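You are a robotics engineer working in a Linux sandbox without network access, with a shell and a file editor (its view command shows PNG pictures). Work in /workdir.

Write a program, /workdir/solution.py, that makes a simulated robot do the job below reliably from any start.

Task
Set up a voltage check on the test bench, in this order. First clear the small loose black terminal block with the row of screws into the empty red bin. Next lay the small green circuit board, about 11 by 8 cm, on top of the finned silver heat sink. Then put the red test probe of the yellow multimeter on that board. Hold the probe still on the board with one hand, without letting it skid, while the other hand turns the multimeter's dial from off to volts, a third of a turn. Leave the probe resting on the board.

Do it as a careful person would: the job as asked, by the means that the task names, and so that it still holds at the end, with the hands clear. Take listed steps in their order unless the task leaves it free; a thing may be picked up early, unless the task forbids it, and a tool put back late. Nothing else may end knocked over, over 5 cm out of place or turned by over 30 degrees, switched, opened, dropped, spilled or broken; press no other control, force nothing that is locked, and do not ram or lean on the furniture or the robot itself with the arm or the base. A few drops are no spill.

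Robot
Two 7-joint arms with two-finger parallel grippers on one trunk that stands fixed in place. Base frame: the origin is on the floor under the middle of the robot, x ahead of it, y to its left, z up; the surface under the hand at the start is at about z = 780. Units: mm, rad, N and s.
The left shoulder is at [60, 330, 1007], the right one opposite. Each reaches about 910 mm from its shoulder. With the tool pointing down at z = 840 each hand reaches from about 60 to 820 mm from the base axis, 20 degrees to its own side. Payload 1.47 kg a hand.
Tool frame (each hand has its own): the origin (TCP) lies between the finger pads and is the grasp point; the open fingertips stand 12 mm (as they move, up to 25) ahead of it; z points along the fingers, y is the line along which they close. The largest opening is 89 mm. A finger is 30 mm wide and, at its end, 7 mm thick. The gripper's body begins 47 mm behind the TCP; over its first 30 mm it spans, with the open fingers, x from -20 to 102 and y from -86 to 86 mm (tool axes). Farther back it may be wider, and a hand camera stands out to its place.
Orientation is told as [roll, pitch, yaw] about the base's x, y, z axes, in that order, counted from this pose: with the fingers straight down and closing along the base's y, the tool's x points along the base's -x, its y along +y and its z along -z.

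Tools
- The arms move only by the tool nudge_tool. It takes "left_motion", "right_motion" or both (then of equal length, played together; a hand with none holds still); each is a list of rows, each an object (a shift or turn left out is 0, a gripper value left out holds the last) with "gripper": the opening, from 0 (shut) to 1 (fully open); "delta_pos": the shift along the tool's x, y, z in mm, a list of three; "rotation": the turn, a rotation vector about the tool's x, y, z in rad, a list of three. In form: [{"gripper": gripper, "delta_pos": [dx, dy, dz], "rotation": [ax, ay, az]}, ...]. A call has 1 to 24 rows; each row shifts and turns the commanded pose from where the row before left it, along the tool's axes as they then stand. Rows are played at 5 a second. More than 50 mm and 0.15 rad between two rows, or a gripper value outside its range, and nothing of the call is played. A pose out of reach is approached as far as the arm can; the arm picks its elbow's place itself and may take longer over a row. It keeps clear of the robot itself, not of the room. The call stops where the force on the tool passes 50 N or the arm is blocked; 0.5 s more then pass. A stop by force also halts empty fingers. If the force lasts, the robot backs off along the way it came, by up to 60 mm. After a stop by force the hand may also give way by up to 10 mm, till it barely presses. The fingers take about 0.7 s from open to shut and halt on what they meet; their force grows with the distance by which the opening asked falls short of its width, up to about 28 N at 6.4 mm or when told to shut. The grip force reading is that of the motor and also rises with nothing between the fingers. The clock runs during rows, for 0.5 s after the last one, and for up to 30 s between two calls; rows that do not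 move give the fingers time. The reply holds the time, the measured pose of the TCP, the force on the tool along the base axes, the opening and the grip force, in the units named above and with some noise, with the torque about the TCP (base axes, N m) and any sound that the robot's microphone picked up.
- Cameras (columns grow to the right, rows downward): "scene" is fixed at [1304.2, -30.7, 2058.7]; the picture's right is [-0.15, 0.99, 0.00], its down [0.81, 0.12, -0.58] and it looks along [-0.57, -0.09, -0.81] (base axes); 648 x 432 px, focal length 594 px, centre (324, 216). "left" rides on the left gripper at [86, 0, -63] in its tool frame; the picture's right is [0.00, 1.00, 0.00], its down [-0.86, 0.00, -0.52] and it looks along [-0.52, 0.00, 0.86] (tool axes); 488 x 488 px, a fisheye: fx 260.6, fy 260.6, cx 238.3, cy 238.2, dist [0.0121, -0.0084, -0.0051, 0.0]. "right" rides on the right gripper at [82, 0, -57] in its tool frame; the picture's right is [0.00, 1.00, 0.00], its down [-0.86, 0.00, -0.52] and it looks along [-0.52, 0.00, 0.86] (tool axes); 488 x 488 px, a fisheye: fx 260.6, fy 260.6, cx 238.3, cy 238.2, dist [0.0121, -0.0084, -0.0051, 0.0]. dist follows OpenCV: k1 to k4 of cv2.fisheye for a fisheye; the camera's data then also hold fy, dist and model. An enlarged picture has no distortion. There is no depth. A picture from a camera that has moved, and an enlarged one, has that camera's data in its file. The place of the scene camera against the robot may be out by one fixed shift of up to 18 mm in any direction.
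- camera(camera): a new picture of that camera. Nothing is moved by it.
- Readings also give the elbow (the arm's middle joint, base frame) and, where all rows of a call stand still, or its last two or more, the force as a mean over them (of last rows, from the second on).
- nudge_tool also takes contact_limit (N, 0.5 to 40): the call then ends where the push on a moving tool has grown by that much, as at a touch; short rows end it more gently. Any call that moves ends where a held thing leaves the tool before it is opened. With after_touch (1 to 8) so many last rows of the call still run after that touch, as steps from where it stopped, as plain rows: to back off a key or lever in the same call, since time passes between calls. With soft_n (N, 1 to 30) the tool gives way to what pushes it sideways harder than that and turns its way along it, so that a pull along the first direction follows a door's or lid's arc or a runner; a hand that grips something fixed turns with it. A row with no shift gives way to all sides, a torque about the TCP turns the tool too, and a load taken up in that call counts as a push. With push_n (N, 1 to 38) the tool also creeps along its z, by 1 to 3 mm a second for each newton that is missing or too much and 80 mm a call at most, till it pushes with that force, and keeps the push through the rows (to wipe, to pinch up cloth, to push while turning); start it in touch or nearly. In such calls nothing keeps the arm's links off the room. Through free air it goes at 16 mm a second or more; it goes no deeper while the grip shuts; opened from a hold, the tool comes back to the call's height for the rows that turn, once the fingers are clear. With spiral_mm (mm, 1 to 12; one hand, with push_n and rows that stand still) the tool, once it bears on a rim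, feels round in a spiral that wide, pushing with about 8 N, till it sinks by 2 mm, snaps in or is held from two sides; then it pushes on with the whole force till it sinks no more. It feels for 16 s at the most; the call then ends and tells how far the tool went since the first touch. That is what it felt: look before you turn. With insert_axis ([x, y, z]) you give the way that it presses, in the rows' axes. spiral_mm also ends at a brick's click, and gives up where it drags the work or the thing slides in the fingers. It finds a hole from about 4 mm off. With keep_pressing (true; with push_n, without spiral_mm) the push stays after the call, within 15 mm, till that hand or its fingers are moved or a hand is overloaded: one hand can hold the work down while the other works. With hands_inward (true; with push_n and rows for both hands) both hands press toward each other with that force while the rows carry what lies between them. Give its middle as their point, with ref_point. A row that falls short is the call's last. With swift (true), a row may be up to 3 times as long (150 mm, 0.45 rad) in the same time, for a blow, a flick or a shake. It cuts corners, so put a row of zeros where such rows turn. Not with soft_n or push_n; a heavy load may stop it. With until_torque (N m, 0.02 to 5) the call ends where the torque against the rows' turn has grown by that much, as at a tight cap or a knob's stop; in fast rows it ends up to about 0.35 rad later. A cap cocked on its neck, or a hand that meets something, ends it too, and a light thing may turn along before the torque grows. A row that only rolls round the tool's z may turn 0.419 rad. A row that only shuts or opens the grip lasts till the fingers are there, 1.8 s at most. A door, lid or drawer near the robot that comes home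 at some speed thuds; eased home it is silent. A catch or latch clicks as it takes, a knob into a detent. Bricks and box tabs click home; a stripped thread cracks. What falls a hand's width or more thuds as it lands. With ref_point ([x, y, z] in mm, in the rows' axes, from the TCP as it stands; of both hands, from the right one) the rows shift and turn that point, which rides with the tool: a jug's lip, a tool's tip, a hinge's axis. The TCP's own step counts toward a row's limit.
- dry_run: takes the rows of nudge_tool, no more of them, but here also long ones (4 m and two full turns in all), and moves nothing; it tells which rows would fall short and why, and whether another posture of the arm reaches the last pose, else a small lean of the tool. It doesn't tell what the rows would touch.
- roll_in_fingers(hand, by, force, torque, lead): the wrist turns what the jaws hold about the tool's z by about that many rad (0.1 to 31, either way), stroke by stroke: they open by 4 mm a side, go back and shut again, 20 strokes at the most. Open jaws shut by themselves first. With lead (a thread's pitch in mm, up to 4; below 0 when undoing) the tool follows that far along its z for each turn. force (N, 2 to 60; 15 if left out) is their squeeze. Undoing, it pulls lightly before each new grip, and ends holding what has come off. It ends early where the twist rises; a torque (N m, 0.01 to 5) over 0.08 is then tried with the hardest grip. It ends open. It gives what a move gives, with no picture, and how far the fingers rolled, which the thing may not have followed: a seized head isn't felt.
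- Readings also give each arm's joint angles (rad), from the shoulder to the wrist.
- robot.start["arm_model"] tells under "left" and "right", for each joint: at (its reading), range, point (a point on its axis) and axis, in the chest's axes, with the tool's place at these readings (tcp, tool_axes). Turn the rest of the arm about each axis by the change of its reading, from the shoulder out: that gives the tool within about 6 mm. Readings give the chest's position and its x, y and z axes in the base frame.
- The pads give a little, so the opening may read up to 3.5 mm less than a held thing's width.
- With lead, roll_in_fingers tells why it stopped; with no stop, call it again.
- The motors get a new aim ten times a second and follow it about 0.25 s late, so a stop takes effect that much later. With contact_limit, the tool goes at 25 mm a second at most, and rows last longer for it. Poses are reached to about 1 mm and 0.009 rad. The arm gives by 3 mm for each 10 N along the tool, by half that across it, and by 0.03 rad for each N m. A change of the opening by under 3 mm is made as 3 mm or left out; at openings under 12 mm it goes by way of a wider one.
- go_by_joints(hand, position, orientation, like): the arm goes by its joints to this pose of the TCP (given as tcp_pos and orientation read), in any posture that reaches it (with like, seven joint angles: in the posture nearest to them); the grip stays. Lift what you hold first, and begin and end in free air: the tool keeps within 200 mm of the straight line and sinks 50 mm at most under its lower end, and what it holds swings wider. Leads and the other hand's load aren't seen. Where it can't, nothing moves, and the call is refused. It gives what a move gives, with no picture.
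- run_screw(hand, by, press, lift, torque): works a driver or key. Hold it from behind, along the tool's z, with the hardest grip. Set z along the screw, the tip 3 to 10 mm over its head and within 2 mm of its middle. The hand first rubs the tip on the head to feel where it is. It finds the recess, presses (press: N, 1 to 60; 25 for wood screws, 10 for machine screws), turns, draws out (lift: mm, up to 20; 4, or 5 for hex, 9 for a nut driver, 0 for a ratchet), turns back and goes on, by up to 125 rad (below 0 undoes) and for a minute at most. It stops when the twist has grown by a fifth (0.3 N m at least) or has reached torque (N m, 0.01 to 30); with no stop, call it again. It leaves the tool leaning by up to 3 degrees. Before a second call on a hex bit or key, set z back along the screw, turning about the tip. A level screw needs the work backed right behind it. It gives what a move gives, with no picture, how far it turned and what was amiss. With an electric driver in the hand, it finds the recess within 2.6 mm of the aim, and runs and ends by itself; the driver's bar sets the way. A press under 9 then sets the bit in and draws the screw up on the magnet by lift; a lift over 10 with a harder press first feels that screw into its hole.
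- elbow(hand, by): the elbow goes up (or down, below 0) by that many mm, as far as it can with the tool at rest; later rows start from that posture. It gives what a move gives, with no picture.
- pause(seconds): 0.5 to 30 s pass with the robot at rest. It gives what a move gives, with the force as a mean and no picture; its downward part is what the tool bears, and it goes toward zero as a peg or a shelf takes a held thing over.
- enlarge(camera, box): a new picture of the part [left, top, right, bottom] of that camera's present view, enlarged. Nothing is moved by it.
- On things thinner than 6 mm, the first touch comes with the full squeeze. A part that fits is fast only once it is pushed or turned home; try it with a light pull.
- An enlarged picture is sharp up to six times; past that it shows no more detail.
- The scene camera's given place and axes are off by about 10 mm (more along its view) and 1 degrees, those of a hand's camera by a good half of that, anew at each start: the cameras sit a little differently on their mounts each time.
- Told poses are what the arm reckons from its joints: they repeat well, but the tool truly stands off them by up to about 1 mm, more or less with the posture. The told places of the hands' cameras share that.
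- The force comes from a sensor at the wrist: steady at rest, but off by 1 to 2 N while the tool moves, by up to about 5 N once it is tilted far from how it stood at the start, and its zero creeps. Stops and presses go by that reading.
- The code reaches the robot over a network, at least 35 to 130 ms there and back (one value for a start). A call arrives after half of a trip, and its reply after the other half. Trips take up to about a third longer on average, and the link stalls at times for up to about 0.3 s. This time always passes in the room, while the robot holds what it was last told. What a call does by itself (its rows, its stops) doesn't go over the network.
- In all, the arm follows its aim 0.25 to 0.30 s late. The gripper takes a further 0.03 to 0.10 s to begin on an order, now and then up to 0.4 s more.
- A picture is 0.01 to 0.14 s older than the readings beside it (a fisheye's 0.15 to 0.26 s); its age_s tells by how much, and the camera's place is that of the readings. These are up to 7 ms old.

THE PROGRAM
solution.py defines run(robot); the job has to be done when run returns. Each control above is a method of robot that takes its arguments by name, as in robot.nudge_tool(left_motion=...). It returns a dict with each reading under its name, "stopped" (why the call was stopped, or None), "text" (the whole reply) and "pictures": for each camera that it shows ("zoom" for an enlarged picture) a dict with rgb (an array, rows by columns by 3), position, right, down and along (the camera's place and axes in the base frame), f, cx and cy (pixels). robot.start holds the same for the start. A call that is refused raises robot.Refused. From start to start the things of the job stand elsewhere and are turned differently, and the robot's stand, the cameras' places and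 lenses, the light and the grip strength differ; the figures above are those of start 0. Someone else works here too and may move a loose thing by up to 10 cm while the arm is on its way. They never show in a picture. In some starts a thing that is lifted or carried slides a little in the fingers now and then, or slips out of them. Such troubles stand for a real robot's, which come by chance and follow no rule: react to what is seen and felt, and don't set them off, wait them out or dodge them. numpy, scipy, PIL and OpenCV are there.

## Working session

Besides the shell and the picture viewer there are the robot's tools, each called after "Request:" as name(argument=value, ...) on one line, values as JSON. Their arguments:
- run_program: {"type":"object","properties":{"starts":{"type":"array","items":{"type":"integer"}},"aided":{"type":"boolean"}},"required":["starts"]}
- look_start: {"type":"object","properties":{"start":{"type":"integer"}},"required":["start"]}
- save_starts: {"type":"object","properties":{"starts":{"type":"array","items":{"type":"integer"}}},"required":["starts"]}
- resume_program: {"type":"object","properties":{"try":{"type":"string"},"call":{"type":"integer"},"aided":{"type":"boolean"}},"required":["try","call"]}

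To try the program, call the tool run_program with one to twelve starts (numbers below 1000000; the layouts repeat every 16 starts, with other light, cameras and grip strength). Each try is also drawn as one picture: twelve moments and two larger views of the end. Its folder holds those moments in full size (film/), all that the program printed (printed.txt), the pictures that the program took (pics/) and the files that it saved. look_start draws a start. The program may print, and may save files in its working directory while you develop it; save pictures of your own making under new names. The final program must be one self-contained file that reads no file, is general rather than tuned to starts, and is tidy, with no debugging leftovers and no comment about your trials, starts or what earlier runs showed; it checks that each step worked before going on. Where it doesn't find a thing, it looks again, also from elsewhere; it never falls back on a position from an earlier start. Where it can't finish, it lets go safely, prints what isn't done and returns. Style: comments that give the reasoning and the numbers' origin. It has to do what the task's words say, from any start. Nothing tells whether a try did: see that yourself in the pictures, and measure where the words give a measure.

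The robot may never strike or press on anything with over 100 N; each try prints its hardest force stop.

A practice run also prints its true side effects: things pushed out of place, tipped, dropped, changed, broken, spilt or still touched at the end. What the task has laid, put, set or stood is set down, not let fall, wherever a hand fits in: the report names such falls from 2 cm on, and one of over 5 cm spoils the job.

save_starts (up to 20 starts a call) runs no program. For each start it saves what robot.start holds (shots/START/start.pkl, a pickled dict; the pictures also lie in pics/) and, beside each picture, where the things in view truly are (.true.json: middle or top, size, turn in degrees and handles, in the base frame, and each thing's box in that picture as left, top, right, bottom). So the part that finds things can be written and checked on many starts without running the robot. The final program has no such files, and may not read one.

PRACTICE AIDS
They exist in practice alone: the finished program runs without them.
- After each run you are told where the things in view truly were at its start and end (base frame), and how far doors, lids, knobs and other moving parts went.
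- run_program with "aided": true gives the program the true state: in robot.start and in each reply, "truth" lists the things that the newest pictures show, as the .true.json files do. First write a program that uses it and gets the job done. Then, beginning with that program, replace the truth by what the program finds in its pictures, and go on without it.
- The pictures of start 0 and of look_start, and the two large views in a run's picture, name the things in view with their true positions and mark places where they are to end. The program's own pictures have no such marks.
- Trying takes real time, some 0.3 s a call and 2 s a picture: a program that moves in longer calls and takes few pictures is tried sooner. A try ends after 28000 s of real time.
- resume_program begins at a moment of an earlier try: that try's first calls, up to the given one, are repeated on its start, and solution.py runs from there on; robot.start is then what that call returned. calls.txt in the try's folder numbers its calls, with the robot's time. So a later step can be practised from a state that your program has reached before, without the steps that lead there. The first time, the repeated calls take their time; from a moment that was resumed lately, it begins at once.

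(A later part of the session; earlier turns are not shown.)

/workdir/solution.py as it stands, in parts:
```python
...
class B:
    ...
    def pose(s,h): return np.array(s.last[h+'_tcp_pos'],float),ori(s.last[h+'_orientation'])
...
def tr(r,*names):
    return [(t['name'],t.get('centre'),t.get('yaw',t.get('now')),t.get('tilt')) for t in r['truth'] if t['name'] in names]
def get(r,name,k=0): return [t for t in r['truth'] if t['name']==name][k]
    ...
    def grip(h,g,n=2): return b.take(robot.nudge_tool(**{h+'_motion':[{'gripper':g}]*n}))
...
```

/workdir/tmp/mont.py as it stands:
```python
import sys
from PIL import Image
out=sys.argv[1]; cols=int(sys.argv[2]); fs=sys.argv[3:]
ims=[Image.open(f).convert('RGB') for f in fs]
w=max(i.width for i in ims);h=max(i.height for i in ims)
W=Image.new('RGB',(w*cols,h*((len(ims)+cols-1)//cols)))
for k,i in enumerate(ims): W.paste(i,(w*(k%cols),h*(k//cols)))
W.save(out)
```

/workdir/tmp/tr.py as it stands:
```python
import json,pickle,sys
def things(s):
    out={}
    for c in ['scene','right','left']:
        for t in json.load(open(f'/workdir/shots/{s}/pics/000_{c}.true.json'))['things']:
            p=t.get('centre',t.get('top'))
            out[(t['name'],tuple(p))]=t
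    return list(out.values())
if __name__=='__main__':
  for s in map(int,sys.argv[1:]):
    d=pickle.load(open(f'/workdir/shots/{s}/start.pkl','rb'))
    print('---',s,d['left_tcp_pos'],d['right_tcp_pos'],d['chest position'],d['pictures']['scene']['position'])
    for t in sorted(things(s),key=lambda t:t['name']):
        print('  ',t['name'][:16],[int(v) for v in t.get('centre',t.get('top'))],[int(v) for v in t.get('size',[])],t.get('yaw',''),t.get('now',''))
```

```bash
cd /workdir; head -10 runs/004_start0/printed.txt | cut -c1-260; python3 tmp/mont.py tmp/m.png 3 $(ls runs/004_start0/pics/*.png | tail -6)
```

```text
t=13.3 p=[504.0, -211.4, 839.3] o=[0.001, -0.005, -1.606] F=[0.1, 0.0, 0.5] T=[0.07, 0.04, -0.03] op=74.8 gf=27.9 stop=stopped in row 7 (right hand): the force on the tool changed by as much as was as
t=25.6 p=[412.0, -193.0, 807.9] o=[0.009, -0.004, -1.346] F=[2.0, -1.5, 5.7] T=[0.02, -0.07, 0.0] op=13.3 gf=27.9 stop=None {}
t=28.4 p=[408.3, -194.1, 898.3] o=[-0.007, 0.005, -1.345] F=[0.1, 0.3, -0.4] T=[-0.03, 0.04, -0.02] op=13.6 gf=28.1 stop=None {}
[('test probe', [405.0, -185.0, 877.0], 103.0, 0), ('test probe', [514.0, -76.0, 787.0], -85.0, 0)]
t=32.8 p=[503.6, -211.3, 864.5] o=[-0.001, 0.0, -1.601] F=[0.1, 0.1, 1.3] T=[0.0, 0.01, 0.01] op=13.6 gf=27.6 stop=stopped in row 8 (right hand): the force on the tool changed by as much as was asked;
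[('test probe', [503.0, -202.0, 843.0], 89.0, 0), ('test probe', [514.0, -76.0, 787.0], -85.0, 0)]
t=39.2 p=[462.5, 220.8, 851.2] o=[0.004, 0.002, 2.263] F=[1.1, -0.1, 0.0] T=[-0.01, 0.18, 0.0] op=38.8 gf=28.2 stop=None {}
t=40.2 p=[463.2, 219.9, 851.0] o=[0.002, 0.001, 2.092] F=[-0.9, 0.1, -0.2] T=[0.14, -0.17, 0.0] op=38.8 gf=28.0 stop=None {} 9.5 chest axes: [[1.0, 0.0, 0.0001], [0.0, 1.0, 0.0], [-0.0001, 0.0, 1.0]]
t=41.1 p=[463.3, 220.4, 850.9] o=[0.0, 0.0, 1.915] F=[0.5, 0.6, 1.1] T=[-0.06, 0.26, 0.01] op=38.8 gf=27.7 stop=None {} 18.9 chest axes: [[1.0, 0.0, 0.0], [0.0, 1.0, 0.0], [0.0, 0.0, 1.0]]
t=42.1 p=[463.1, 220.4, 850.9] o=[0.0, -0.002, 1.745] F=[0.6, 0.0, 0.0] T=[0.02, -0.21, -0.01] op=38.8 gf=27.4 stop=None {} 28.0 chest axes: [[1.0, 0.0, 0.0], [0.0, 1.0, 0.0], [0.0, 0.0, 1.0]]
```

View /workdir/tmp/m.png

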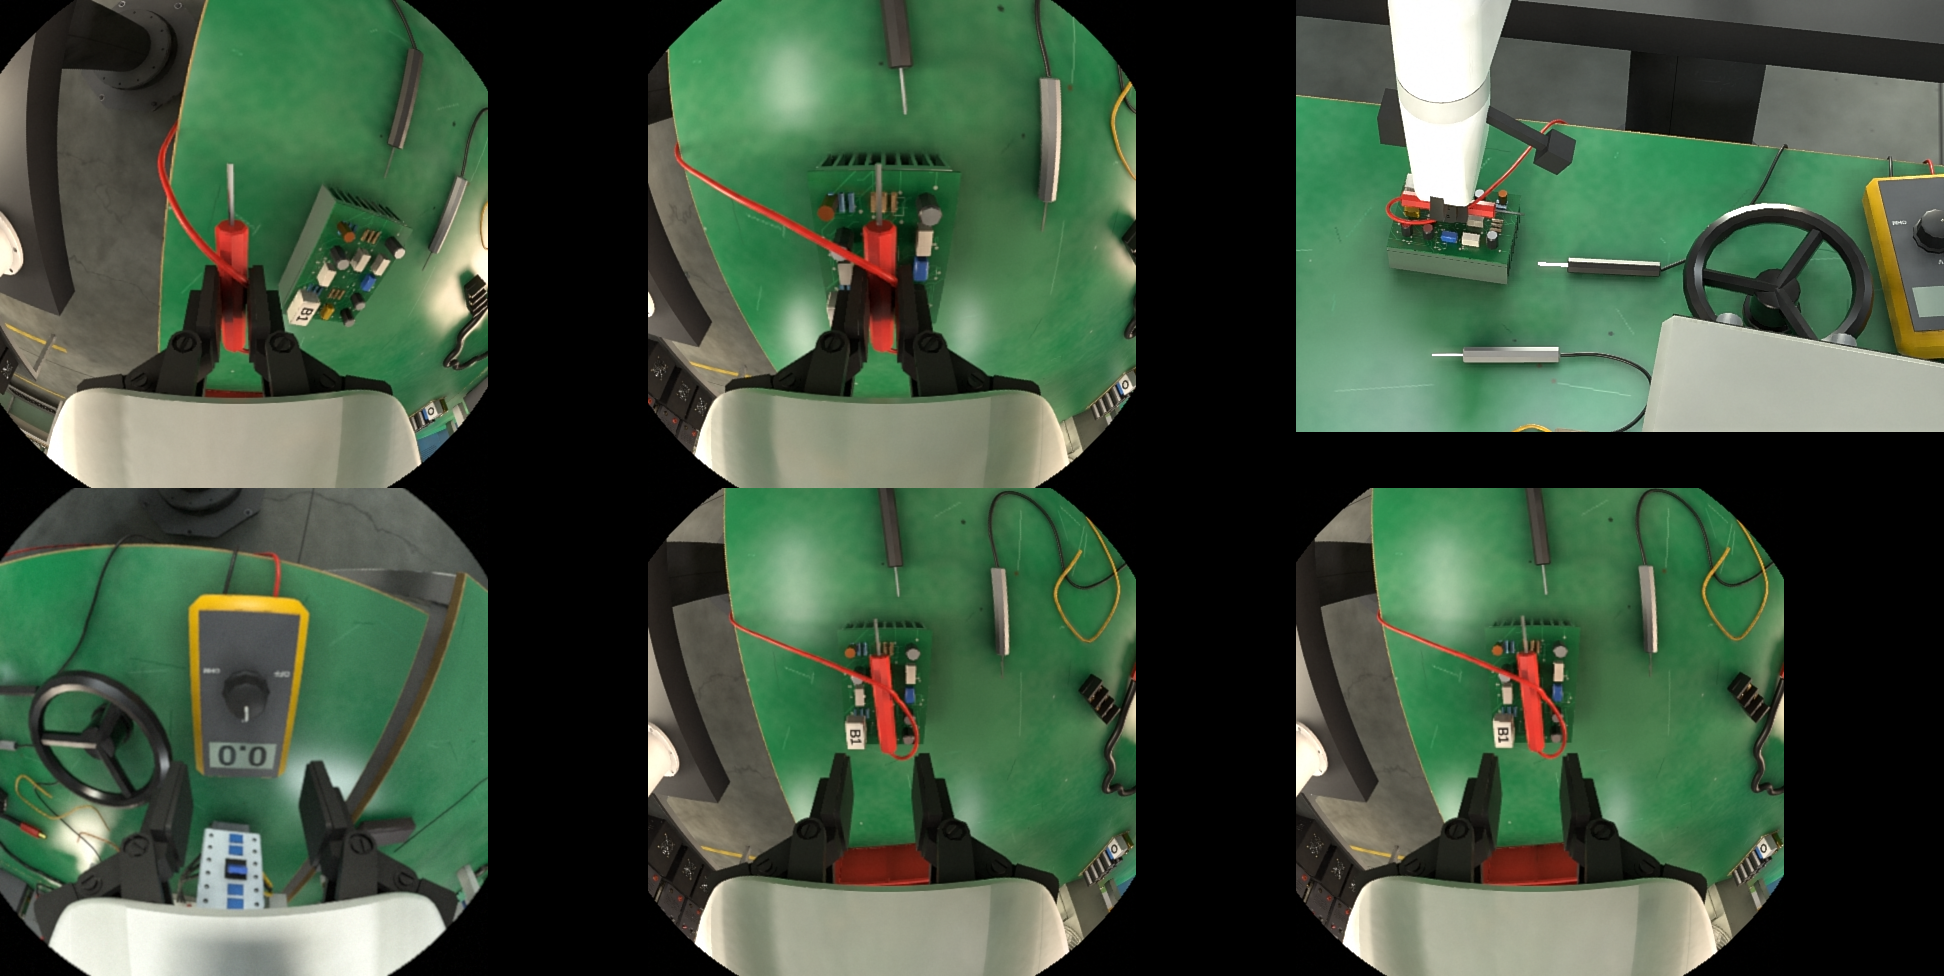

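```bash
cd /workdir
cat > tmp/lib1.py <<'E'
import numpy as np, time, pickle
from scipy.spatial.transform import Rotation as Rot
R0=np.diag([-1.,1,-1])
def ori(o): return Rot.from_euler('xyz',o).as_matrix()@R0
def yawR(yaw,tilt=0): return Rot.from_euler('ZY',[yaw,-tilt],degrees=True).as_matrix()@R0
class H:
    def __init__(s,robot,name):
        s.r=robot; s.n=name; s.last=robot.start
        s.p=np.array(s.last[name+'_tcp_pos']); s.yaw=0.; s.tilt=0.
    def go(s,p,yaw,tilt=0,grip=None):
        p=np.array(p,float)
        n=max(1,int(np.ceil(max(np.linalg.norm(p-s.p)/45,np.hypot(yaw-s.yaw,tilt-s.tilt)/8))))
        rows=[];Rp=yawR(s.yaw,s.tilt)
        for i in range(1,n+1):
            R=yawR(s.yaw+(yaw-s.yaw)*i/n,s.tilt+(tilt-s.tilt)*i/n)
            row={'delta_pos':(Rp.T@(p-s.p)/n).tolist(),'rotation':Rot.from_matrix(Rp.T@R).as_rotvec().tolist()}
            if grip is not None: row['gripper']=grip
            rows.append(row);Rp=R
        rows+=[{'delta_pos':[0,0,0]}]*2
        for i in range(0,len(rows),24):
            s.last=s.r.nudge_tool(**{s.n+'_motion':rows[i:i+24]})
            if s.last['stopped']: print('STOP',s.last['stopped'])
        s.p,s.yaw,s.tilt=p,yaw,tilt
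        r=s.last;h=s.n
        print(h,p,yaw,tilt,'err',np.round(r[h+'_tcp_pos']-p,1),np.round(Rot.from_matrix(ori(r[h+'_orientation'])@yawR(yaw,tilt).T).as_rotvec(),3),r[h+'_joint angles'],r[h+'_elbow'])
    def shot(s,tag,box=None,cam=None):
        cam=cam or s.n
        r=s.r.enlarge(camera=cam,box=box) if box else s.r.camera(camera=cam)
        return dict(tag=tag,hand=s.n,pic=r['pictures']['zoom' if box else cam],tcp=np.array(s.last[s.n+'_tcp_pos']),R=ori(s.last[s.n+'_orientation']),opening=s.last[s.n+'_opening'],truth=r.get('truth'))
E
cat tmp/lib1.py > solution.py; cat >> solution.py <<'E'
def run(robot):
    R=H(robot,'right'); out=[]
    sc=robot.start['pictures']['scene']
    p=np.array([560,-200,1050.]); d=sc['position']-p; az=np.degrees(np.arctan2(d[1],d[0])); el=np.degrees(np.arctan2(d[2],np.hypot(d[0],d[1])))
    def box(c,w=90):
        q=c-sc['position']; u=sc['cx']+sc['f']*(q@sc['right'])/(q@sc['along']); v=sc['cy']+sc['f']*(q@sc['down'])/(q@sc['along'])
        return [int(max(0,u-w*1.5)),int(max(0,v-w)),int(u+w*1.5),int(v+w)]
    for g in (1,.55,.28):
        R.go(p,az-180,-el,grip=g); robot.pause(seconds=.5)
        out.append(R.shot(f'front{g}',box(p-yawR(az-180,-el)[:,2]*70),'scene'))
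    robot.nudge_tool(right_motion=[{'rotation':[0,0,-np.pi/8]}]*4); R.last=robot.pause(seconds=.5)
    out.append(R.shot(f'side',box(p-yawR(az-180,-el)[:,2]*70),'scene'))
    pickle.dump(out,open('grip.pkl','wb'))
E
```

```text
(no output)
```

Request:
run_program(starts=[14])

```text
start 14: the program ran to its end; ended at 15 s after 12 calls; force stops 0; side effects: none; picture: runs/005_start14/film.png
truly, at the start (base frame, mm): terminal block middle [487.0, -185.0, 792.0], turned 70.0 degrees; red reject bin top [479.0, -384.0, 784.0], turned 150.0 degrees; control board middle [632.0, -175.0, 790.0], turned 0.0 degrees; heat sink middle [392.0, -144.0, 798.0], turned 8.0 degrees; test probe middle [379.0, 17.0, 787.0], turned -121.0 degrees; multimeter dial middle [463.0, 320.0, 833.0], turned to 0.0 degrees (shut 0.0, open 240.0); load bank handwheel middle [540.0, 183.0, 828.0], turned to 0.0 degrees (shut 0.0, open 180.0); test probe middle [514.0, 24.0, 787.0], turned -85.0 degrees; multimeter middle [478.0, 324.0, 800.0], turned -78.0 degrees; parts bin middle [479.0, -384.0, 817.0], turned 150.0 degrees; probe lead middle [367.0, 219.0, 693.0]; bench breaker lever middle [650.0, 346.0, 877.0], turned to 60.0 degrees (shut 0.0, open 60.0); scope probe middle [618.0, -56.0, 787.0], turned -82.0 degrees
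truly, at the end (base frame, mm): terminal block middle [487.0, -185.0, 792.0], turned 70.0 degrees; red reject bin top [479.0, -384.0, 784.0], turned 150.0 degrees; control board middle [632.0, -175.0, 790.0], turned 0.0 degrees; heat sink middle [392.0, -144.0, 798.0], turned 8.0 degrees; test probe middle [379.0, 17.0, 787.0], turned -121.0 degrees; multimeter dial middle [463.0, 320.0, 833.0], turned to 0.0 degrees (shut 0.0, open 240.0); scope probe middle [618.0, -56.0, 787.0], turned -82.0 degrees; load bank handwheel middle [540.0, 183.0, 828.0], turned to 0.0 degrees (shut 0.0, open 180.0); parts bin middle [479.0, -384.0, 817.0], turned 150.0 degrees; test probe middle [514.0, 24.0, 787.0], turned -85.0 degrees; multimeter middle [478.0, 324.0, 800.0], turned -78.0 degrees; hook-up wire middle [733.0, 29.0, 783.0]; scope lead middle [803.0, 88.0, 919.0]; red welding plug middle [856.0, -67.0, 791.0], turned 80.0 degrees; probe lead middle [367.0, 219.0, 693.0]; meter box power switch middle [894.0, 88.0, 1100.0], turned to 60.0 degrees (shut 0.0, open 60.0)
truly, parts that move: multimeter dial turns from 0 (shut) to 240 (open) degrees: 0 at the start, 0 to 0 on the way, 0 at the end; load bank handwheel turns from 0 (shut) to 180 (open) degrees: 0 at the start, 0 to 0 on the way, 0 at the end; bench breaker lever turns from 0 (shut) to 60 (open) degrees: 60 at the start, 60 to 60 on the way, 60 at the end; meter box power switch turns from 0 (shut) to 60 (open) degrees: 60 at the start, 60 to 60 on the way, 60 at the end
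right [ 560. -200. 1050.] -158.75926526008328 -50.83630050715557 err [ 0.6 -0.1  0.2] [ 0.    -0.001  0.001] [0.499, -0.311, -0.199, 2.536, 0.382, 0.026, -0.469] [30.1, -357.9, 1301.9]
right [ 560. -200. 1050.] -158.75926526008328 -50.83630050715557 err [ 0.6 -0.1  0.2] [-0.001 -0.001 -0.001] [0.499, -0.311, -0.199, 2.536, 0.382, 0.026, -0.469] [29.0, -358.0, 1302.0]
right [ 560. -200. 1050.] -158.75926526008328 -50.83630050715557 err [ 0.6 -0.1  0.2] [-0.001 -0.001 -0.001] [0.499, -0.311, -0.199, 2.536, 0.382, 0.026, -0.469] [29.0, -358.0, 1302.0]
```

```bash
cd /workdir; find runs/005_start14 -name "*.pkl"; cat > tmp/g.py <<'E'
import pickle,numpy as np,cv2,glob
out=pickle.load(open(glob.glob('runs/005_start14/**/grip.pkl',recursive=True)[0],'rb'))
ims=[]
for o in out:
    p=o['pic'];s=1.6
    a,b=np.meshgrid(np.arange(-130,130,1/s),np.arange(-210,50,1/s))
    ax=0 if o['tag']=='side' else 1
    P=o['tcp']+a[...,None]*o['R'][:,ax]+b[...,None]*o['R'][:,2]
    q=P-p['position'];w=q@p['along']
    im=cv2.remap(p['rgb'],(p['cx']+p['f']*(q@p['right'])/w).astype('f'),(p['cy']+p['f']*(q@p['down'])/w).astype('f'),cv2.INTER_LINEAR)
    im=(255*(im/255.)**.6).astype('uint8').copy()
    for k in range(-120,130,20):
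        x=int((k+130)*s); cv2.line(im,(x,0),(x,im.shape[0]),(255,0,0) if k==0 else (0,120,255),1) if k%40==0 else None; cv2.putText(im,str(k),(x,10),0,.3,(255,255,0))
    for k in range(-200,50,20):
        y=int((k+210)*s); cv2.line(im,(0,y),(im.shape[1],y),(255,0,0) if k==0 else (0,120,255),1); cv2.putText(im,str(k),(0,y),0,.3,(255,255,0))
    ims.append(im); print(o['opening'])
cv2.imwrite('tmp/m.png',np.hstack(ims)[...,::-1])
E
python3 tmp/g.py
```

```text
runs/005_start14/grip.pkl
88.8
48.8
24.8
24.8
```

View /workdir/tmp/m.png

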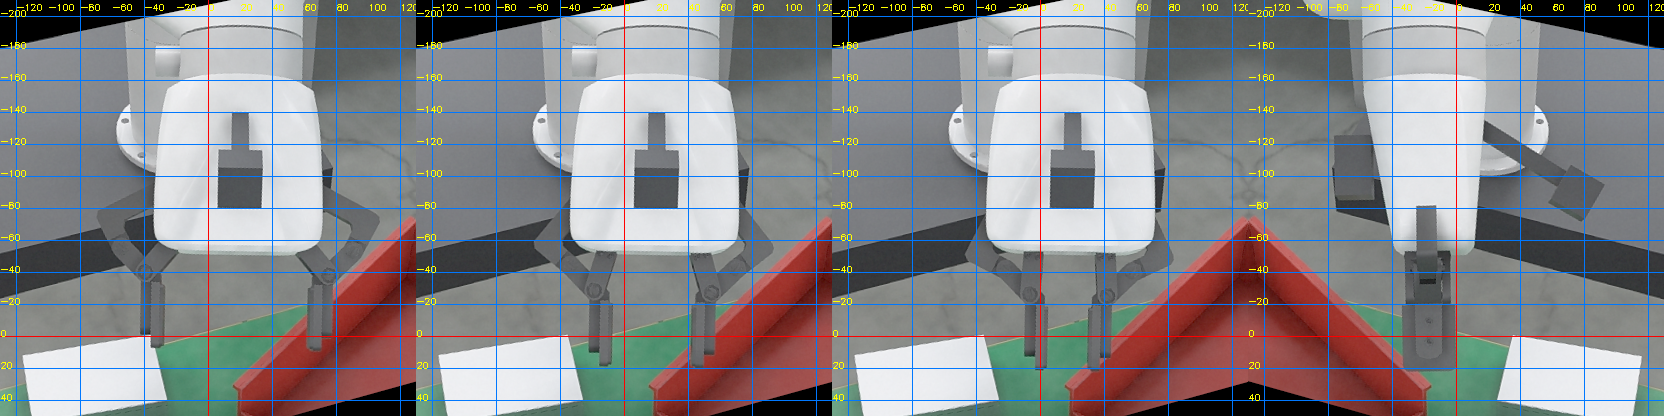

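```bash
cd /workdir
cat tmp/lib1.py > solution.py; cat >> solution.py <<'E'
SH={'left':np.array([60,330,1007.]),'right':np.array([60,-330,1007.])}
def stretch(h,p,R):
    d=p-247*R[:,2]-SH[h]; a=d@R[:,2]; return np.hypot(np.sqrt(d@d-a*a)-76,a)
def run(robot):
    R=H(robot,'right');L=H(robot,'left'); out=[]
    T=robot.start['truth']
    for h in ('left','right'):
        out.append(dict(tag='start',hand=h,pic=robot.start['pictures'][h],tcp=np.array(robot.start[h+'_tcp_pos']),R=ori(robot.start[h+'_orientation']),opening=88.7,truth=T))
    L.go([380,300,1100],30)
    for p,y,t in [([420,-480,1040],-20,-15),([430,-170,1040],0,-15),([560,-200,1020],-90,-15),([700,-340,1020],-180,-25)]:
        R.go(p,y,t); out.append(R.shot('survey')); T=T+out[-1]['truth']
    def get(n): return [t for t in T if t['name']==n and not(n=='test probe' and t['yaw']==-85)][-1]
    def hover(A,n,top,g=1,box=[90,60,386,356]):
        t=get(n); c=t.get('centre',t.get('top')); p=np.array([c[0],c[1],top+110.]); sg=1 if A.n=='left' else -1
        az=np.degrees(np.arctan2(*(p-SH[A.n])[1::-1]))
        yaw=t['yaw']+(90 if n in('heat sink','multimeter','red reject bin') else 0)
        far=stretch(A.n,p,R0)>625
        if far and abs((yaw-az+90)%180-90)>45: yaw+=90
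        lo=90 if far else 25
        yaw=az+sg*((sg*(yaw-az)-lo)%180+lo)
        tilt=0
        while stretch(A.n,p,yawR(yaw,tilt))>625 and tilt>-40: tilt-=5
        q=np.array([c[0],c[1],top])-110*yawR(yaw,tilt)[:,2]
        A.go([A.p[0],A.p[1],max(A.p[2],960)],A.yaw,A.tilt); A.go([q[0],q[1],max(q[2],960)],yaw,tilt,grip=g); A.go(q,yaw,tilt)
        out.append(A.shot(n)); out.append(A.shot(n+' zoom',box))
    hover(R,'terminal block',804)
    hover(R,'control board',800)
    hover(R,'heat sink',816)
    pr=get('test probe')['centre']
    if pr[0]<600: hover(R,'test probe',810,.35)
    R.go([R.p[0],R.p[1],1000],R.yaw,R.tilt); R.go([380,-350,1100],-30)
    for p,y,t in [([430,150,1040],10,-15),([520,40,1020],70,-15),([660,130,1020],165,-25),([520,280,1020],260,-15)]:
        L.go(p,y,t); out.append(L.shot('survey')); T=T+out[-1]['truth']
    hover(L,'multimeter',846)
    if pr[0]>=600: hover(L,'test probe',830,.35)
    pickle.dump(out,open('data.pkl','wb'))
E
```

```text
(no output)
```

Request:
run_program(starts=[19], aided=true)

```text
start 19: the program ran to its end; ended at 53 s after 44 calls; force stops 0; side effects: none; picture: runs/006_start19/film.png
truly, at the start (base frame, mm): terminal block middle [779.0, -365.0, 792.0], turned -11.0 degrees; red reject bin top [545.0, -496.0, 784.0], turned 70.0 degrees; control board middle [640.0, -217.0, 790.0], turned -2.0 degrees; heat sink middle [459.0, -196.0, 798.0], turned -105.0 degrees; test probe middle [686.0, 130.0, 787.0], turned 20.0 degrees; multimeter dial middle [463.0, 270.0, 833.0], turned to 0.0 degrees (shut 0.0, open 240.0); load bank handwheel middle [540.0, 133.0, 828.0], turned to 0.0 degrees (shut 0.0, open 180.0); multimeter middle [478.0, 274.0, 800.0], turned -78.0 degrees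; test probe middle [514.0, -26.0, 787.0], turned -85.0 degrees; bench breaker lever middle [650.0, 296.0, 877.0], turned to 60.0 degrees (shut 0.0, open 60.0); probe lead middle [390.0, 159.0, 693.0]; parts bin middle [545.0, -496.0, 817.0], turned 70.0 degrees; probe lead middle [367.0, 169.0, 693.0]
truly, at the end (base frame, mm): terminal block middle [779.0, -365.0, 792.0], turned -11.0 degrees; red reject bin top [545.0, -496.0, 784.0], turned 70.0 degrees; control board middle [640.0, -217.0, 790.0], turned -2.0 degrees; heat sink middle [459.0, -196.0, 798.0], turned -105.0 degrees; test probe middle [686.0, 130.0, 787.0], turned 20.0 degrees; multimeter dial middle [463.0, 270.0, 833.0], turned to 0.0 degrees (shut 0.0, open 240.0); scope lead middle [803.0, 38.0, 919.0]; sense lead middle [857.0, 108.0, 891.0]; bench breaker lever middle [650.0, 296.0, 877.0], turned to 60.0 degrees (shut 0.0, open 60.0); load bank handwheel middle [540.0, 133.0, 828.0], turned to 0.0 degrees (shut 0.0, open 180.0); hook-up wire middle [733.0, -21.0, 783.0]; test probe middle [514.0, -26.0, 787.0], turned -85.0 degrees; parts bin middle [545.0, -496.0, 817.0], turned 70.0 degrees; scope probe middle [618.0, -106.0, 787.0], turned -82.0 degrees; multimeter middle [478.0, 274.0, 800.0], turned -78.0 degrees; small fuse box middle [955.0, 98.0, 822.0], turned -90.0 degrees
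truly, parts that move: multimeter dial turns from 0 (shut) to 240 (open) degrees: 0 at the start, 0 to 0 on the way, 0 at the end; load bank handwheel turns from 0 (shut) to 180 (open) degrees: 0 at the start, 0 to 0 on the way, 0 at the end; bench breaker lever turns from 0 (shut) to 60 (open) degrees: 60 at the start, 60 to 60 on the way, 60 at the end
[307.0, -164.0, 1017.8]
right [ 640. -217.  910.] -182.0 0 err [-112.6 -140.1   57.3] [ 0.112 -0.036  2.748] [-2.351, -1.77, 0.829, 1.826, 1.552, 2.409, 2.587] [294.1, -148.0, 984.0]
right [ 640. -217.  960.] -182.0 0 err [-108.6 -142.3   57.4] [ 0.112 -0.036  2.748] [-2.412, -1.646, 0.773, 1.693, 1.499, 2.445, 2.59] [304.0, -160.9, 1022.0]
right [ 459. -196.  960.] -15.000000000000004 0 err [ 230.7 -252.4   42.3] [ 0.113 -0.03   2.743] [-2.962, -1.347, 1.016, 0.733, 1.836, 2.187, 0.112] [343.1, -324.2, 1099.1]
right [ 459. -196.  926.] -15.000000000000004 0 err [ 228.1 -250.8   42.2] [ 0.114 -0.028  2.742] [-2.885, -1.473, 0.962, 0.92, 1.871, 2.192, 0.044] [350.1, -298.0, 1066.1]
right [ 459. -196. 1000.] -15.000000000000004 0 err [ 232.1 -252.1   24. ] [ 0.117 -0.036  2.747] [-3.072, -1.216, 1.196, 0.492, 1.731, 2.145, 0.204] [331.0, -360.0, 1127.0]
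right [ 380. -350. 1100.] -30 0 err [312.4 -97.7 -75.3] [ 0.114 -0.052  3.009] [-3.081, -1.211, 1.201, 0.475, 1.735, 2.14, 0.215] [330.0, -363.0, 1128.1]
left [ 430.  150. 1040.] 10 -15 err [-0.3  0.5 -0.3] [ 0.    -0.002 -0.003] [0.916, -0.054, -0.529, 1.862, 0.11, 1.548, -2.592] [99.0, 323.0, 1301.9]
left [ 520.   40. 1020.] 70 -15 err [-0.1  0.1 -0.4] [ 0.001  0.004 -0.001] [0.965, 0.229, -0.576, 1.665, 0.401, 1.293, -1.632] [146.0, 256.2, 1282.1]
left [ 660.  130. 1020.] 165 -25 err [-0.1  0.2  0.4] [ 0.     0.001 -0.005] [1.086, 0.319, -0.852, 1.761, 0.326, 0.747, -0.148] [152.9, 238.0, 1274.0]
left [ 520.  280. 1020.] 260 -15 err [0.7 0.4 0.2] [ 0.001  0.002 -0.003] [1.93, 0.253, -1.815, 1.963, -0.017, 1.225, 1.508] [86.0, 255.2, 1294.0]
left [ 520.  280. 1020.] 260 -15 err [0.7 0.3 0.1] [ 0.001  0.002 -0.005] [1.93, 0.253, -1.815, 1.962, -0.017, 1.225, 1.508] [86.0, 255.2, 1294.0]
left [478. 274. 960.] 192.0 0 err [ 0.3 -0.3  0. ] [ 0.004 -0.002 -0.002] [2.358, 0.236, -2.278, 2.222, 0.197, 1.08, 0.182] [63.0, 276.9, 1300.0]
left [478. 274. 956.] 192.0 0 err [ 0.3 -0.1 -0.1] [ 0.004 -0.002 -0.002] [2.354, 0.23, -2.271, 2.229, 0.195, 1.068, 0.183] [63.9, 278.1, 1300.0]
left [478. 274. 960.] 192.0 0 err [0.2 0.1 0. ] [ 0.004 -0.002 -0.002] [2.353, 0.237, -2.272, 2.222, 0.201, 1.082, 0.18] [63.1, 276.1, 1300.0]
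left [686. 130. 960.] 20.0 0 err [ 0.1  0.  -0.5] [-0.002 -0.002 -0.   ] [2.955, -0.913, -2.136, 1.023, -0.733, 1.525, -2.173] [313.1, 333.1, 1163.9]
left [686. 130. 940.] 20.0 0 err [ 0.4  0.  -0.6] [-0.001 -0.003  0.001] [2.932, -0.927, -2.133, 1.077, -0.747, 1.478, -2.155] [314.9, 338.9, 1160.8]
```

```bash
cd /workdir; head -14 runs/006_start19/printed.txt | cut -c1-330; cat runs/006_start19/calls.txt | head -24 | tr '\n' ';'
```

```text
left [ 380.  300. 1100.] 30 0 err [ 0.1  0.4 -0.3] [ 0.002 -0.003  0.   ] [0.721, -0.599, -0.435, 2.14, -0.243, 1.555, -2.26] [-19.9, 430.0, 1275.9]
right [ 420. -480. 1040.] -20 -15 err [-0.2 -0.1 -0.6] [ 0.003 -0.003 -0.001] [-0.995, -0.096, 0.576, 1.89, 0.035, 1.592, 3.058] [92.9, -327.7, 1303.0]
right [ 430. -170. 1040.] 0 -15 err [-0.2  0.6 -1. ] [-0.    -0.002 -0.002] [-1.306, -0.565, 1.321, 1.829, 0.529, 1.742, 3.061] [71.1, -176.0, 1261.0]
right [ 560. -200. 1020.] -90 -15 err [-81.7  18.4  10.2] [-0.006  0.007  0.983] [-2.135, -1.627, 0.721, 1.656, 1.515, 2.681, 3.063] [247.0, -98.9, 1030.2]
right [ 700. -340. 1020.] -180 -25 err [-222.4  158.6   11. ] [-0.219  0.075  2.55 ] [-2.135, -1.623, 0.723, 1.655, 1.513, 2.683, 3.061] [246.9, -98.9, 1031.1]
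right [ 700. -340. 1020.] -180 -25 err [-222.4  158.6   11. ] [-0.219  0.075  2.55 ] [-2.135, -1.623, 0.723, 1.655, 1.513, 2.683, 3.061] [246.9, -98.9, 1031.1]
right [ 760.24964513 -361.35530022  960.        ] -191.0 -10 err [-283.7  181.3   67.5] [ 0.118 -0.035  2.747] [-2.15, -1.653, 0.698, 1.667, 1.539, 2.709, 3.06] [250.0, -101.1, 1023.0]
right [ 760.24964513 -361.35530022  912.32885283] -191.0 -10 err [-287.3  182.9   67.9] [ 0.109 -0.031  2.746] [-2.051, -1.742, 0.787, 1.801, 1.539, 2.621, 3.06] [229.0, -86.1, 993.0]
right [ 760.24964513 -361.35530022  960.        ] -191.0 -10 err [-284.   181.2   67.7] [ 0.106 -0.03   2.747] [-2.142, -1.651, 0.7, 1.67, 1.531, 2.697, 3.058] [248.1, -100.1, 1023.2]
right [ 640. -217.  960.] -182.0 0 err [-108.6 -142.6   56.8] [ 0.112 -0.036  2.748] [-2.429, -1.665, 0.752, 1.695, 1.52, 2.468, 2.587] [307.0, -164.0, 1017.8]
right [ 640. -217.  910.] -182.0 0 err [-112.6 -140.1   57.3] [ 0.112 -0.036  2.748] [-2.351, -1.77, 0.829, 1.826, 1.552, 2.409, 2.587] [294.1, -148.0, 984.0]
right [ 640. -217.  960.] -182.0 0 err [-108.6 -142.3   57.4] [ 0.112 -0.036  2.748] [-2.412, -1.646, 0.773, 1.693, 1.499, 2.445, 2.59] [304.0, -160.9, 1022.0]
right [ 459. -196.  960.] -15.000000000000004 0 err [ 230.7 -252.4   42.3] [ 0.113 -0.03   2.743] [-2.962, -1.347, 1.016, 0.733, 1.836, 2.187, 0.112] [343.1, -324.2, 1099.1]
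right [ 459. -196.  926.] -15.000000000000004 0 err [ 228.1 -250.8   42.2] [ 0.114 -0.028  2.742] [-2.885, -1.473, 0.962, 0.92, 1.871, 2.192, 0.044] [350.1, -298.0, 1066.1]
1 2.0 s nudge_tool;2 4.5 s nudge_tool;3 4.5 s camera;4 7.0 s nudge_tool;5 7.0 s camera;6 8.7 s nudge_tool;7 8.7 s camera;8 9.5 s nudge_tool;9 9.6 s camera;10 10.8 s nudge_tool;11 11.6 s nudge_tool;12 13.0 s nudge_tool;13 13.1 s camera;14 13.1 s enlarge;15 14.5 s nudge_tool;16 16.5 s nudge_tool;17 17.9 s nudge_tool;18 18.0 s camera;19 18.1 s enlarge;20 19.4 s nudge_tool;21 24.6 s nudge_tool;22 25.9 s nudge_tool;23 25.9 s camera;24 26.0 s enlarge;
```

```bash
cd /workdir; python3 -c "
import pickle
for s in range(16):
    d=pickle.load(open(f'shots/{s}/start.pkl','rb'))
    print(s,d['left_joint angles'],d['right_joint angles'],[int(v) for v in d['right_elbow']])
"; grep -o "'text.*" runs/002_start0/printed.txt | head -0
```

```text
0 [0.773, -0.183, -0.086, 1.737, -0.016, 1.588, -2.456] [1.3, -0.866, -0.672, 2.121, -0.501, 1.74, -2.41] [39, -528, 1227]
1 [0.85, -0.257, -0.173, 1.936, -0.044, 1.457, -2.454] [-0.548, -0.19, -0.367, 1.573, -0.07, 1.747, 2.222] [44, -342, 1304]
2 [0.866, -0.276, -0.197, 1.908, -0.054, 1.506, -2.461] [1.182, -0.609, -0.449, 1.902, -0.257, 1.792, -2.393] [32, -458, 1274]
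3 [0.918, -0.297, -0.246, 1.946, -0.07, 1.485, -2.452] [-0.67, -0.253, -0.192, 1.864, -0.047, 1.527, 2.285] [35, -322, 1304]
4 [0.773, -0.232, -0.103, 1.834, -0.024, 1.538, -2.468] [1.316, -0.845, -0.672, 2.082, -0.49, 1.754, -2.412] [42, -524, 1232]
5 [0.815, -0.356, -0.195, 1.82, -0.068, 1.672, -2.517] [-0.794, -0.255, -0.056, 1.902, -0.014, 1.494, 2.295] [42, -316, 1304]
6 [0.775, -0.236, -0.12, 1.723, -0.028, 1.653, -2.485] [-0.749, -0.265, -0.145, 1.962, -0.038, 1.442, 2.257] [35, -316, 1303]
7 [0.681, -0.276, -0.049, 1.862, -0.014, 1.553, -2.51] [1.168, -0.613, -0.445, 1.955, -0.255, 1.749, -2.391] [30, -458, 1273]
8 [1.103, -0.442, -0.415, 2.004, -0.173, 1.546, -2.416] [1.471, -0.7, -0.794, 2.028, -0.48, 1.639, -2.365] [81, -492, 1255]
9 [1.131, -0.463, -0.428, 1.901, -0.187, 1.665, -2.416] [-0.763, -0.251, -0.035, 1.881, -0.009, 1.511, 2.347] [42, -316, 1304]
10 [0.712, -0.333, -0.103, 1.862, -0.037, 1.609, -2.532] [1.346, -0.661, -0.737, 2.059, -0.428, 1.602, -2.431] [61, -483, 1262]
11 [0.696, -0.325, -0.079, 1.981, -0.026, 1.485, -2.519] [1.131, -0.728, -0.414, 1.981, -0.279, 1.834, -2.403] [11, -483, 1258]
12 [0.646, -0.145, 0.063, 1.834, 0.009, 1.452, -2.435] [1.278, -0.857, -0.618, 2.012, -0.473, 1.852, -2.44] [33, -524, 1230]
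13 [0.726, -0.26, -0.094, 1.742, -0.024, 1.66, -2.508] [-0.764, -0.264, -0.15, 1.941, -0.04, 1.461, 2.236] [35, -317, 1303]
14 [1.11, -0.382, -0.414, 2.009, -0.152, 1.485, -2.407] [1.189, -0.609, -0.48, 2.082, -0.267, 1.611, -2.368] [34, -459, 1274]
15 [0.527, 0.115, 0.136, 1.48, -0.016, 1.546, -2.477] [-1.077, -0.674, 0.522, 1.92, 0.326, 1.813, 2.567] [13, -187, 1264]
```

```bash
cd /workdir
python3 - <<'E'
s=open('solution.py').read()
s=s.replace("    L.go([380,300,1100],30)\n","""    for A,p,y in ((L,[400,330,1060],60),(R,[400,-450,1060],-60)):
        r=robot.go_by_joints(hand=A.n,position=p,orientation=[0,0,np.radians(y)],like=[1.5,-.7,-.9,2.1,-.55,1.4,-1.7])
        A.last=r;A.p=np.array(p,float);A.yaw=y
        print(r['t'],r['stopped'],r[A.n+'_tcp_pos'],r[A.n+'_orientation'],r[A.n+'_joint angles'],r[A.n+'_elbow'])
""").replace("([420,-480,1040],-20,-15)","([420,-480,1040],-35,-15)").replace("R.go([380,-350,1100],-30)","R.go([400,-450,1060],-60)")
open('solution.py','w').write(s)
E
```

```text
(no output)
```

Request:
run_program(starts=[19,31], aided=true)

```text
start 19: the program ran to its end; ended at 65 s after 45 calls; force stops 0; side effects: none; picture: runs/007_start19/film.png
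truly, at the start (base frame, mm): terminal block middle [779.0, -365.0, 792.0], turned -11.0 degrees; red reject bin top [545.0, -496.0, 784.0], turned 70.0 degrees; control board middle [640.0, -217.0, 790.0], turned -2.0 degrees; heat sink middle [459.0, -196.0, 798.0], turned -105.0 degrees; test probe middle [686.0, 130.0, 787.0], turned 20.0 degrees; multimeter dial middle [463.0, 270.0, 833.0], turned to 0.0 degrees (shut 0.0, open 240.0); load bank handwheel middle [540.0, 133.0, 828.0], turned to 0.0 degrees (shut 0.0, open 180.0); multimeter middle [478.0, 274.0, 800.0], turned -78.0 degrees; test probe middle [514.0, -26.0, 787.0], turned -85.0 degrees; bench breaker lever middle [650.0, 296.0, 877.0], turned to 60.0 degrees (shut 0.0, open 60.0); probe lead middle [390.0, 159.0, 693.0]; parts bin middle [545.0, -496.0, 817.0], turned 70.0 degrees; probe lead middle [367.0, 169.0, 693.0]
truly, at the end (base frame, mm): terminal block middle [779.0, -365.0, 792.0], turned -11.0 degrees; red reject bin top [545.0, -496.0, 784.0], turned 70.0 degrees; control board middle [640.0, -217.0, 790.0], turned -2.0 degrees; heat sink middle [459.0, -196.0, 798.0], turned -105.0 degrees; test probe middle [686.0, 130.0, 787.0], turned 20.0 degrees; multimeter dial middle [463.0, 270.0, 833.0], turned to 0.0 degrees (shut 0.0, open 240.0); scope lead middle [803.0, 38.0, 919.0]; sense lead middle [857.0, 108.0, 891.0]; bench breaker lever middle [650.0, 296.0, 877.0], turned to 60.0 degrees (shut 0.0, open 60.0); load bank handwheel middle [540.0, 133.0, 828.0], turned to 0.0 degrees (shut 0.0, open 180.0); hook-up wire middle [733.0, -21.0, 783.0]; test probe middle [514.0, -26.0, 787.0], turned -85.0 degrees; scope probe middle [618.0, -106.0, 787.0], turned -82.0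 degrees; multimeter middle [478.0, 274.0, 800.0], turned -78.0 degrees; small fuse box middle [955.0, 98.0, 822.0], turned -90.0 degrees; parts bin middle [545.0, -496.0, 817.0], turned 70.0 degrees
truly, parts that move: multimeter dial turns from 0 (shut) to 240 (open) degrees: 0 at the start, 0 to 0 on the way, 0 at the end; load bank handwheel turns from 0 (shut) to 180 (open) degrees: 0 at the start, 0 to 0 on the way, 0 at the end; bench breaker lever turns from 0 (shut) to 60 (open) degrees: 60 at the start, 60 to 60 on the way, 60 at the end; meter box power switch turns from 0 (shut) to 60 (open) degrees: 60 at the start, 60 to 60 on the way, 60 at the end
316, 1.492, -0.412, 1.279, 0.476] [243.9, -370.9, 1238.0]
right [ 640. -217.  910.] -182.0 0 err [ 0.1 -0.2  0. ] [0.002 0.002 0.   ] [2.721, -0.59, -2.353, 1.581, -0.443, 1.159, 0.499] [252.1, -374.9, 1229.9]
right [ 640. -217.  960.] -182.0 0 err [0.  0.4 0. ] [0.002 0.002 0.   ] [2.709, -0.557, -2.307, 1.492, -0.419, 1.281, 0.482] [244.0, -372.1, 1236.8]
right [ 459. -196.  960.] -15.000000000000004 0 err [-0.1  0.1  0.2] [-0.002 -0.001  0.004] [1.768, -0.62, -1.236, 2.19, -0.62, 1.248, -2.059] [139.1, -474.0, 1255.0]
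right [ 459. -196.  926.] -15.000000000000004 0 err [-0.7  0.   0.5] [-0.002 -0.001  0.002] [1.805, -0.621, -1.316, 2.25, -0.663, 1.162, -2.039] [146.1, -474.1, 1253.0]
right [ 459. -196. 1000.] -15.000000000000004 0 err [-0.3 -0.2  0.2] [-0.002 -0.001  0.002] [1.745, -0.621, -1.159, 2.108, -0.581, 1.354, -2.075] [133.9, -473.0, 1257.0]
right [ 400. -450. 1060.] -60 0 err [-0.4 -0.4  0.3] [-0.003  0.001  0.003] [1.059, -0.897, -0.906, 2.114, -0.667, 1.663, -1.782] [-5.9, -532.0, 1215.1]
left [ 430.  150. 1040.] 10 -15 err [-0.1 -0.3 -0.1] [-0.     0.     0.003] [2.1, -0.709, -1.306, 1.833, -0.449, 1.663, -2.059] [195.2, 460.1, 1238.0]
left [ 520.   40. 1020.] 70 -15 err [-0.5 -0.4  0. ] [ 0.    -0.004  0.001] [2.519, -0.545, -1.773, 1.679, -0.304, 1.257, -1.15] [221.0, 382.0, 1251.9]
left [ 660.  130. 1020.] 165 -25 err [0.4 0.7 0.1] [-0.    -0.002 -0.001] [2.698, -0.325, -2.269, 1.759, -0.417, 0.761, 0.33] [191.1, 348.0, 1274.1]
left [ 520.  280. 1020.] 260 -15 err [ 0.1  0.4 -0.2] [0.003 0.002 0.001] [2.498, 0.072, -2.29, 1.96, -0.222, 1.246, 1.674] [95.0, 307.1, 1302.0]
left [ 520.  280. 1020.] 260 -15 err [0.1 0.1 0.1] [ 0.003  0.001 -0.001] [2.498, 0.072, -2.29, 1.96, -0.222, 1.246, 1.674] [94.0, 306.0, 1301.9]
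left [478. 274. 960.] 192.0 0 err [ 0.  -0.1  0.2] [ 0.003 -0.003  0.002] [2.534, 0.201, -2.438, 2.225, 0.145, 1.072, 0.227] [64.1, 291.3, 1301.9]
left [478. 274. 956.] 192.0 0 err [0.  0.1 0.1] [ 0.003 -0.003  0.002] [2.531, 0.195, -2.433, 2.232, 0.143, 1.059, 0.229] [65.3, 291.9, 1301.9]
left [478. 274. 960.] 192.0 0 err [ 0.   0.1 -0.2] [ 0.003 -0.003  0.002] [2.529, 0.202, -2.433, 2.225, 0.147, 1.07, 0.227] [64.1, 290.9, 1302.2]
left [686. 130. 960.] 20.0 0 err [ 0.1 -0.2 -0.6] [-0.002 -0.001 -0.003] [2.974, -0.895, -2.187, 1.021, -0.689, 1.511, -2.192] [310.9, 329.1, 1167.0]
left [686. 130. 940.] 20.0 0 err [ 0.  -0.6  0.1] [-0.002 -0.001 -0.003] [2.951, -0.906, -2.183, 1.077, -0.703, 1.464, -2.176] [312.9, 335.0, 1163.8]

start 31: the program ran to its end; ended at 61 s after 45 calls; force stops 0; side effects: none; picture: runs/007_start31/film.png
truly, at the start (base frame, mm): terminal block middle [806.0, -494.0, 792.0], turned -132.0 degrees; red reject bin top [508.0, -536.0, 784.0], turned 124.0 degrees; control board middle [684.0, -317.0, 790.0], turned -15.0 degrees; heat sink middle [470.0, -293.0, 798.0], turned -94.0 degrees; test probe middle [466.0, -167.0, 787.0], turned -64.0 degrees; multimeter dial middle [513.0, 220.0, 833.0], turned to 0.0 degrees (shut 0.0, open 240.0); load bank handwheel middle [590.0, 83.0, 828.0], turned to 0.0 degrees (shut 0.0, open 180.0); test probe middle [564.0, -76.0, 787.0], turned -85.0 degrees; multimeter middle [528.0, 224.0, 800.0], turned -78.0 degrees; parts bin middle [508.0, -536.0, 817.0], turned 124.0 degrees; probe lead middle [417.0, 119.0, 693.0]; bench breaker lever middle [700.0, 246.0, 877.0], turned to 60.0 degrees (shut 0.0, open 60.0); scope probe middle [668.0, -156.0, 787.0], turned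 -82.0 degrees
truly, at the end (base frame, mm): terminal block middle [806.0, -494.0, 792.0], turned -132.0 degrees; red reject bin top [508.0, -536.0, 784.0], turned 124.0 degrees; control board middle [684.0, -317.0, 790.0], turned -15.0 degrees; heat sink middle [470.0, -293.0, 798.0], turned -94.0 degrees; test probe middle [466.0, -167.0, 787.0], turned -64.0 degrees; multimeter dial middle [513.0, 220.0, 833.0], turned to 0.0 degrees (shut 0.0, open 240.0); multimeter middle [528.0, 224.0, 800.0], turned -78.0 degrees; bench breaker lever middle [700.0, 246.0, 877.0], turned to 60.0 degrees (shut 0.0, open 60.0); load bank handwheel middle [590.0, 83.0, 828.0], turned to 0.0 degrees (shut 0.0, open 180.0); parts bin middle [508.0, -536.0, 817.0], turned 124.0 degrees; probe lead middle [417.0, 119.0, 693.0]; test probe middle [564.0, -76.0, 787.0], turned -85.0 degrees; bit case middle [730.0, 505.0, 794.0], turned -85.0 degrees; probe lead middle [396.0, 75.0, 611.0]; scope lead middle [853.0, -12.0, 919.0]; sense lead middle [907.0, 58.0, 891.0]
truly, parts that move: multimeter dial turns from 0 (shut) to 240 (open) degrees: 0 at the start, 0 to 0 on the way, 0 at the end; load bank handwheel turns from 0 (shut) to 180 (open) degrees: 0 at the start, 0 to 0 on the way, 0 at the end; bench breaker lever turns from 0 (shut) to 60 (open) degrees: 60 at the start, 60 to 60 on the way, 60 at the end
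543, 1.381, 0.567] [267.0, -408.9, 1205.9]
right [ 684. -317.  910.] -195.0 0 err [ 0.  -0.3  0. ] [ 0.005 -0.001  0.003] [2.564, -0.761, -2.257, 1.384, -0.586, 1.269, 0.599] [272.0, -419.1, 1196.0]
right [ 684. -317.  960.] -195.0 0 err [-0.3  0.3 -0.1] [0.001 0.002 0.003] [2.597, -0.717, -2.26, 1.283, -0.543, 1.384, 0.567] [267.2, -407.9, 1205.9]
right [ 470. -293.  960.] -184.0 0 err [ 0.2  0.2 -0.3] [0.    0.    0.003] [2.094, 0.38, -2.105, 2.244, 0.361, 1.124, -0.138] [57.1, -235.1, 1289.1]
right [ 470. -293.  926.] -184.0 0 err [-0.2  0.   0.2] [0.    0.002 0.003] [2.053, 0.335, -2.03, 2.307, 0.354, 1.018, -0.126] [67.1, -241.9, 1291.1]
right [ 470. -293.  960.] -184.0 0 err [ 0.1  0.4 -0.1] [0.    0.    0.003] [2.098, 0.379, -2.107, 2.244, 0.36, 1.126, -0.138] [57.0, -234.9, 1289.0]
right [ 466. -167.  960.] -63.99999999999999 0 err [ 0.  -0.7  0.3] [0.004 0.002 0.002] [2.508, 0.176, -2.175, 2.168, 0.169, 1.082, -1.782] [68.0, -282.1, 1301.0]
right [ 466. -167.  920.] -63.99999999999999 0 err [-0.5 -0.2 -0.1] [0.004 0.002 0.002] [2.468, 0.103, -2.108, 2.241, 0.113, 0.958, -1.733] [85.9, -293.1, 1301.0]
right [ 466. -167. 1000.] -63.99999999999999 0 err [-0.3 -0.2  0.4] [-0.001  0.002  0.002] [2.519, 0.222, -2.213, 2.079, 0.188, 1.204, -1.799] [57.1, -276.0, 1300.2]
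right [ 400. -450. 1060.] -60 0 err [ 0.3 -0.3  0.6] [ 0.002  0.003 -0.002] [2.328, 0.435, -2.761, 2.159, 0.161, 1.396, -2.587] [19.9, -259.1, 1293.1]
left [ 430.  150. 1040.] 10 -15 err [ 0.2 -0.5  0.1] [-0.002 -0.     0.003] [2.1, -0.707, -1.306, 1.833, -0.447, 1.662, -2.061] [194.1, 460.0, 1239.0]
left [ 520.   40. 1020.] 70 -15 err [ 0.2  0.  -0.1] [ 0.003 -0.003  0.002] [2.524, -0.545, -1.778, 1.676, -0.304, 1.26, -1.15] [221.2, 381.1, 1251.9]
left [ 660.  130. 1020.] 165 -25 err [ 0.1  0.3 -0.2] [-0.004 -0.003 -0.   ] [2.688, -0.326, -2.258, 1.763, -0.421, 0.757, 0.335] [191.0, 348.9, 1274.0]
left [ 520.  280. 1020.] 260 -15 err [ 0.3 -0.1 -0.2] [ 0.003  0.002 -0.001] [2.433, 0.075, -2.227, 1.958, -0.215, 1.246, 1.669] [94.0, 305.0, 1302.1]
left [ 520.  280. 1020.] 260 -15 err [ 0.3 -0.2 -0.3] [ 0.003  0.002 -0.003] [2.433, 0.075, -2.227, 1.958, -0.215, 1.246, 1.669] [95.1, 304.9, 1302.2]
left [528. 224. 960.] 192.0 0 err [ 0.2  0.3 -0.1] [-0.001  0.002 -0.002] [2.512, -0.065, -2.272, 2.012, -0.054, 1.089, 0.469] [126.0, 329.0, 1297.0]
left [528. 224. 956.] 192.0 0 err [ 0.3  0.2 -0.1] [-0.001  0.002 -0.002] [2.51, -0.072, -2.269, 2.019, -0.061, 1.077, 0.475] [128.1, 330.1, 1296.9]
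```

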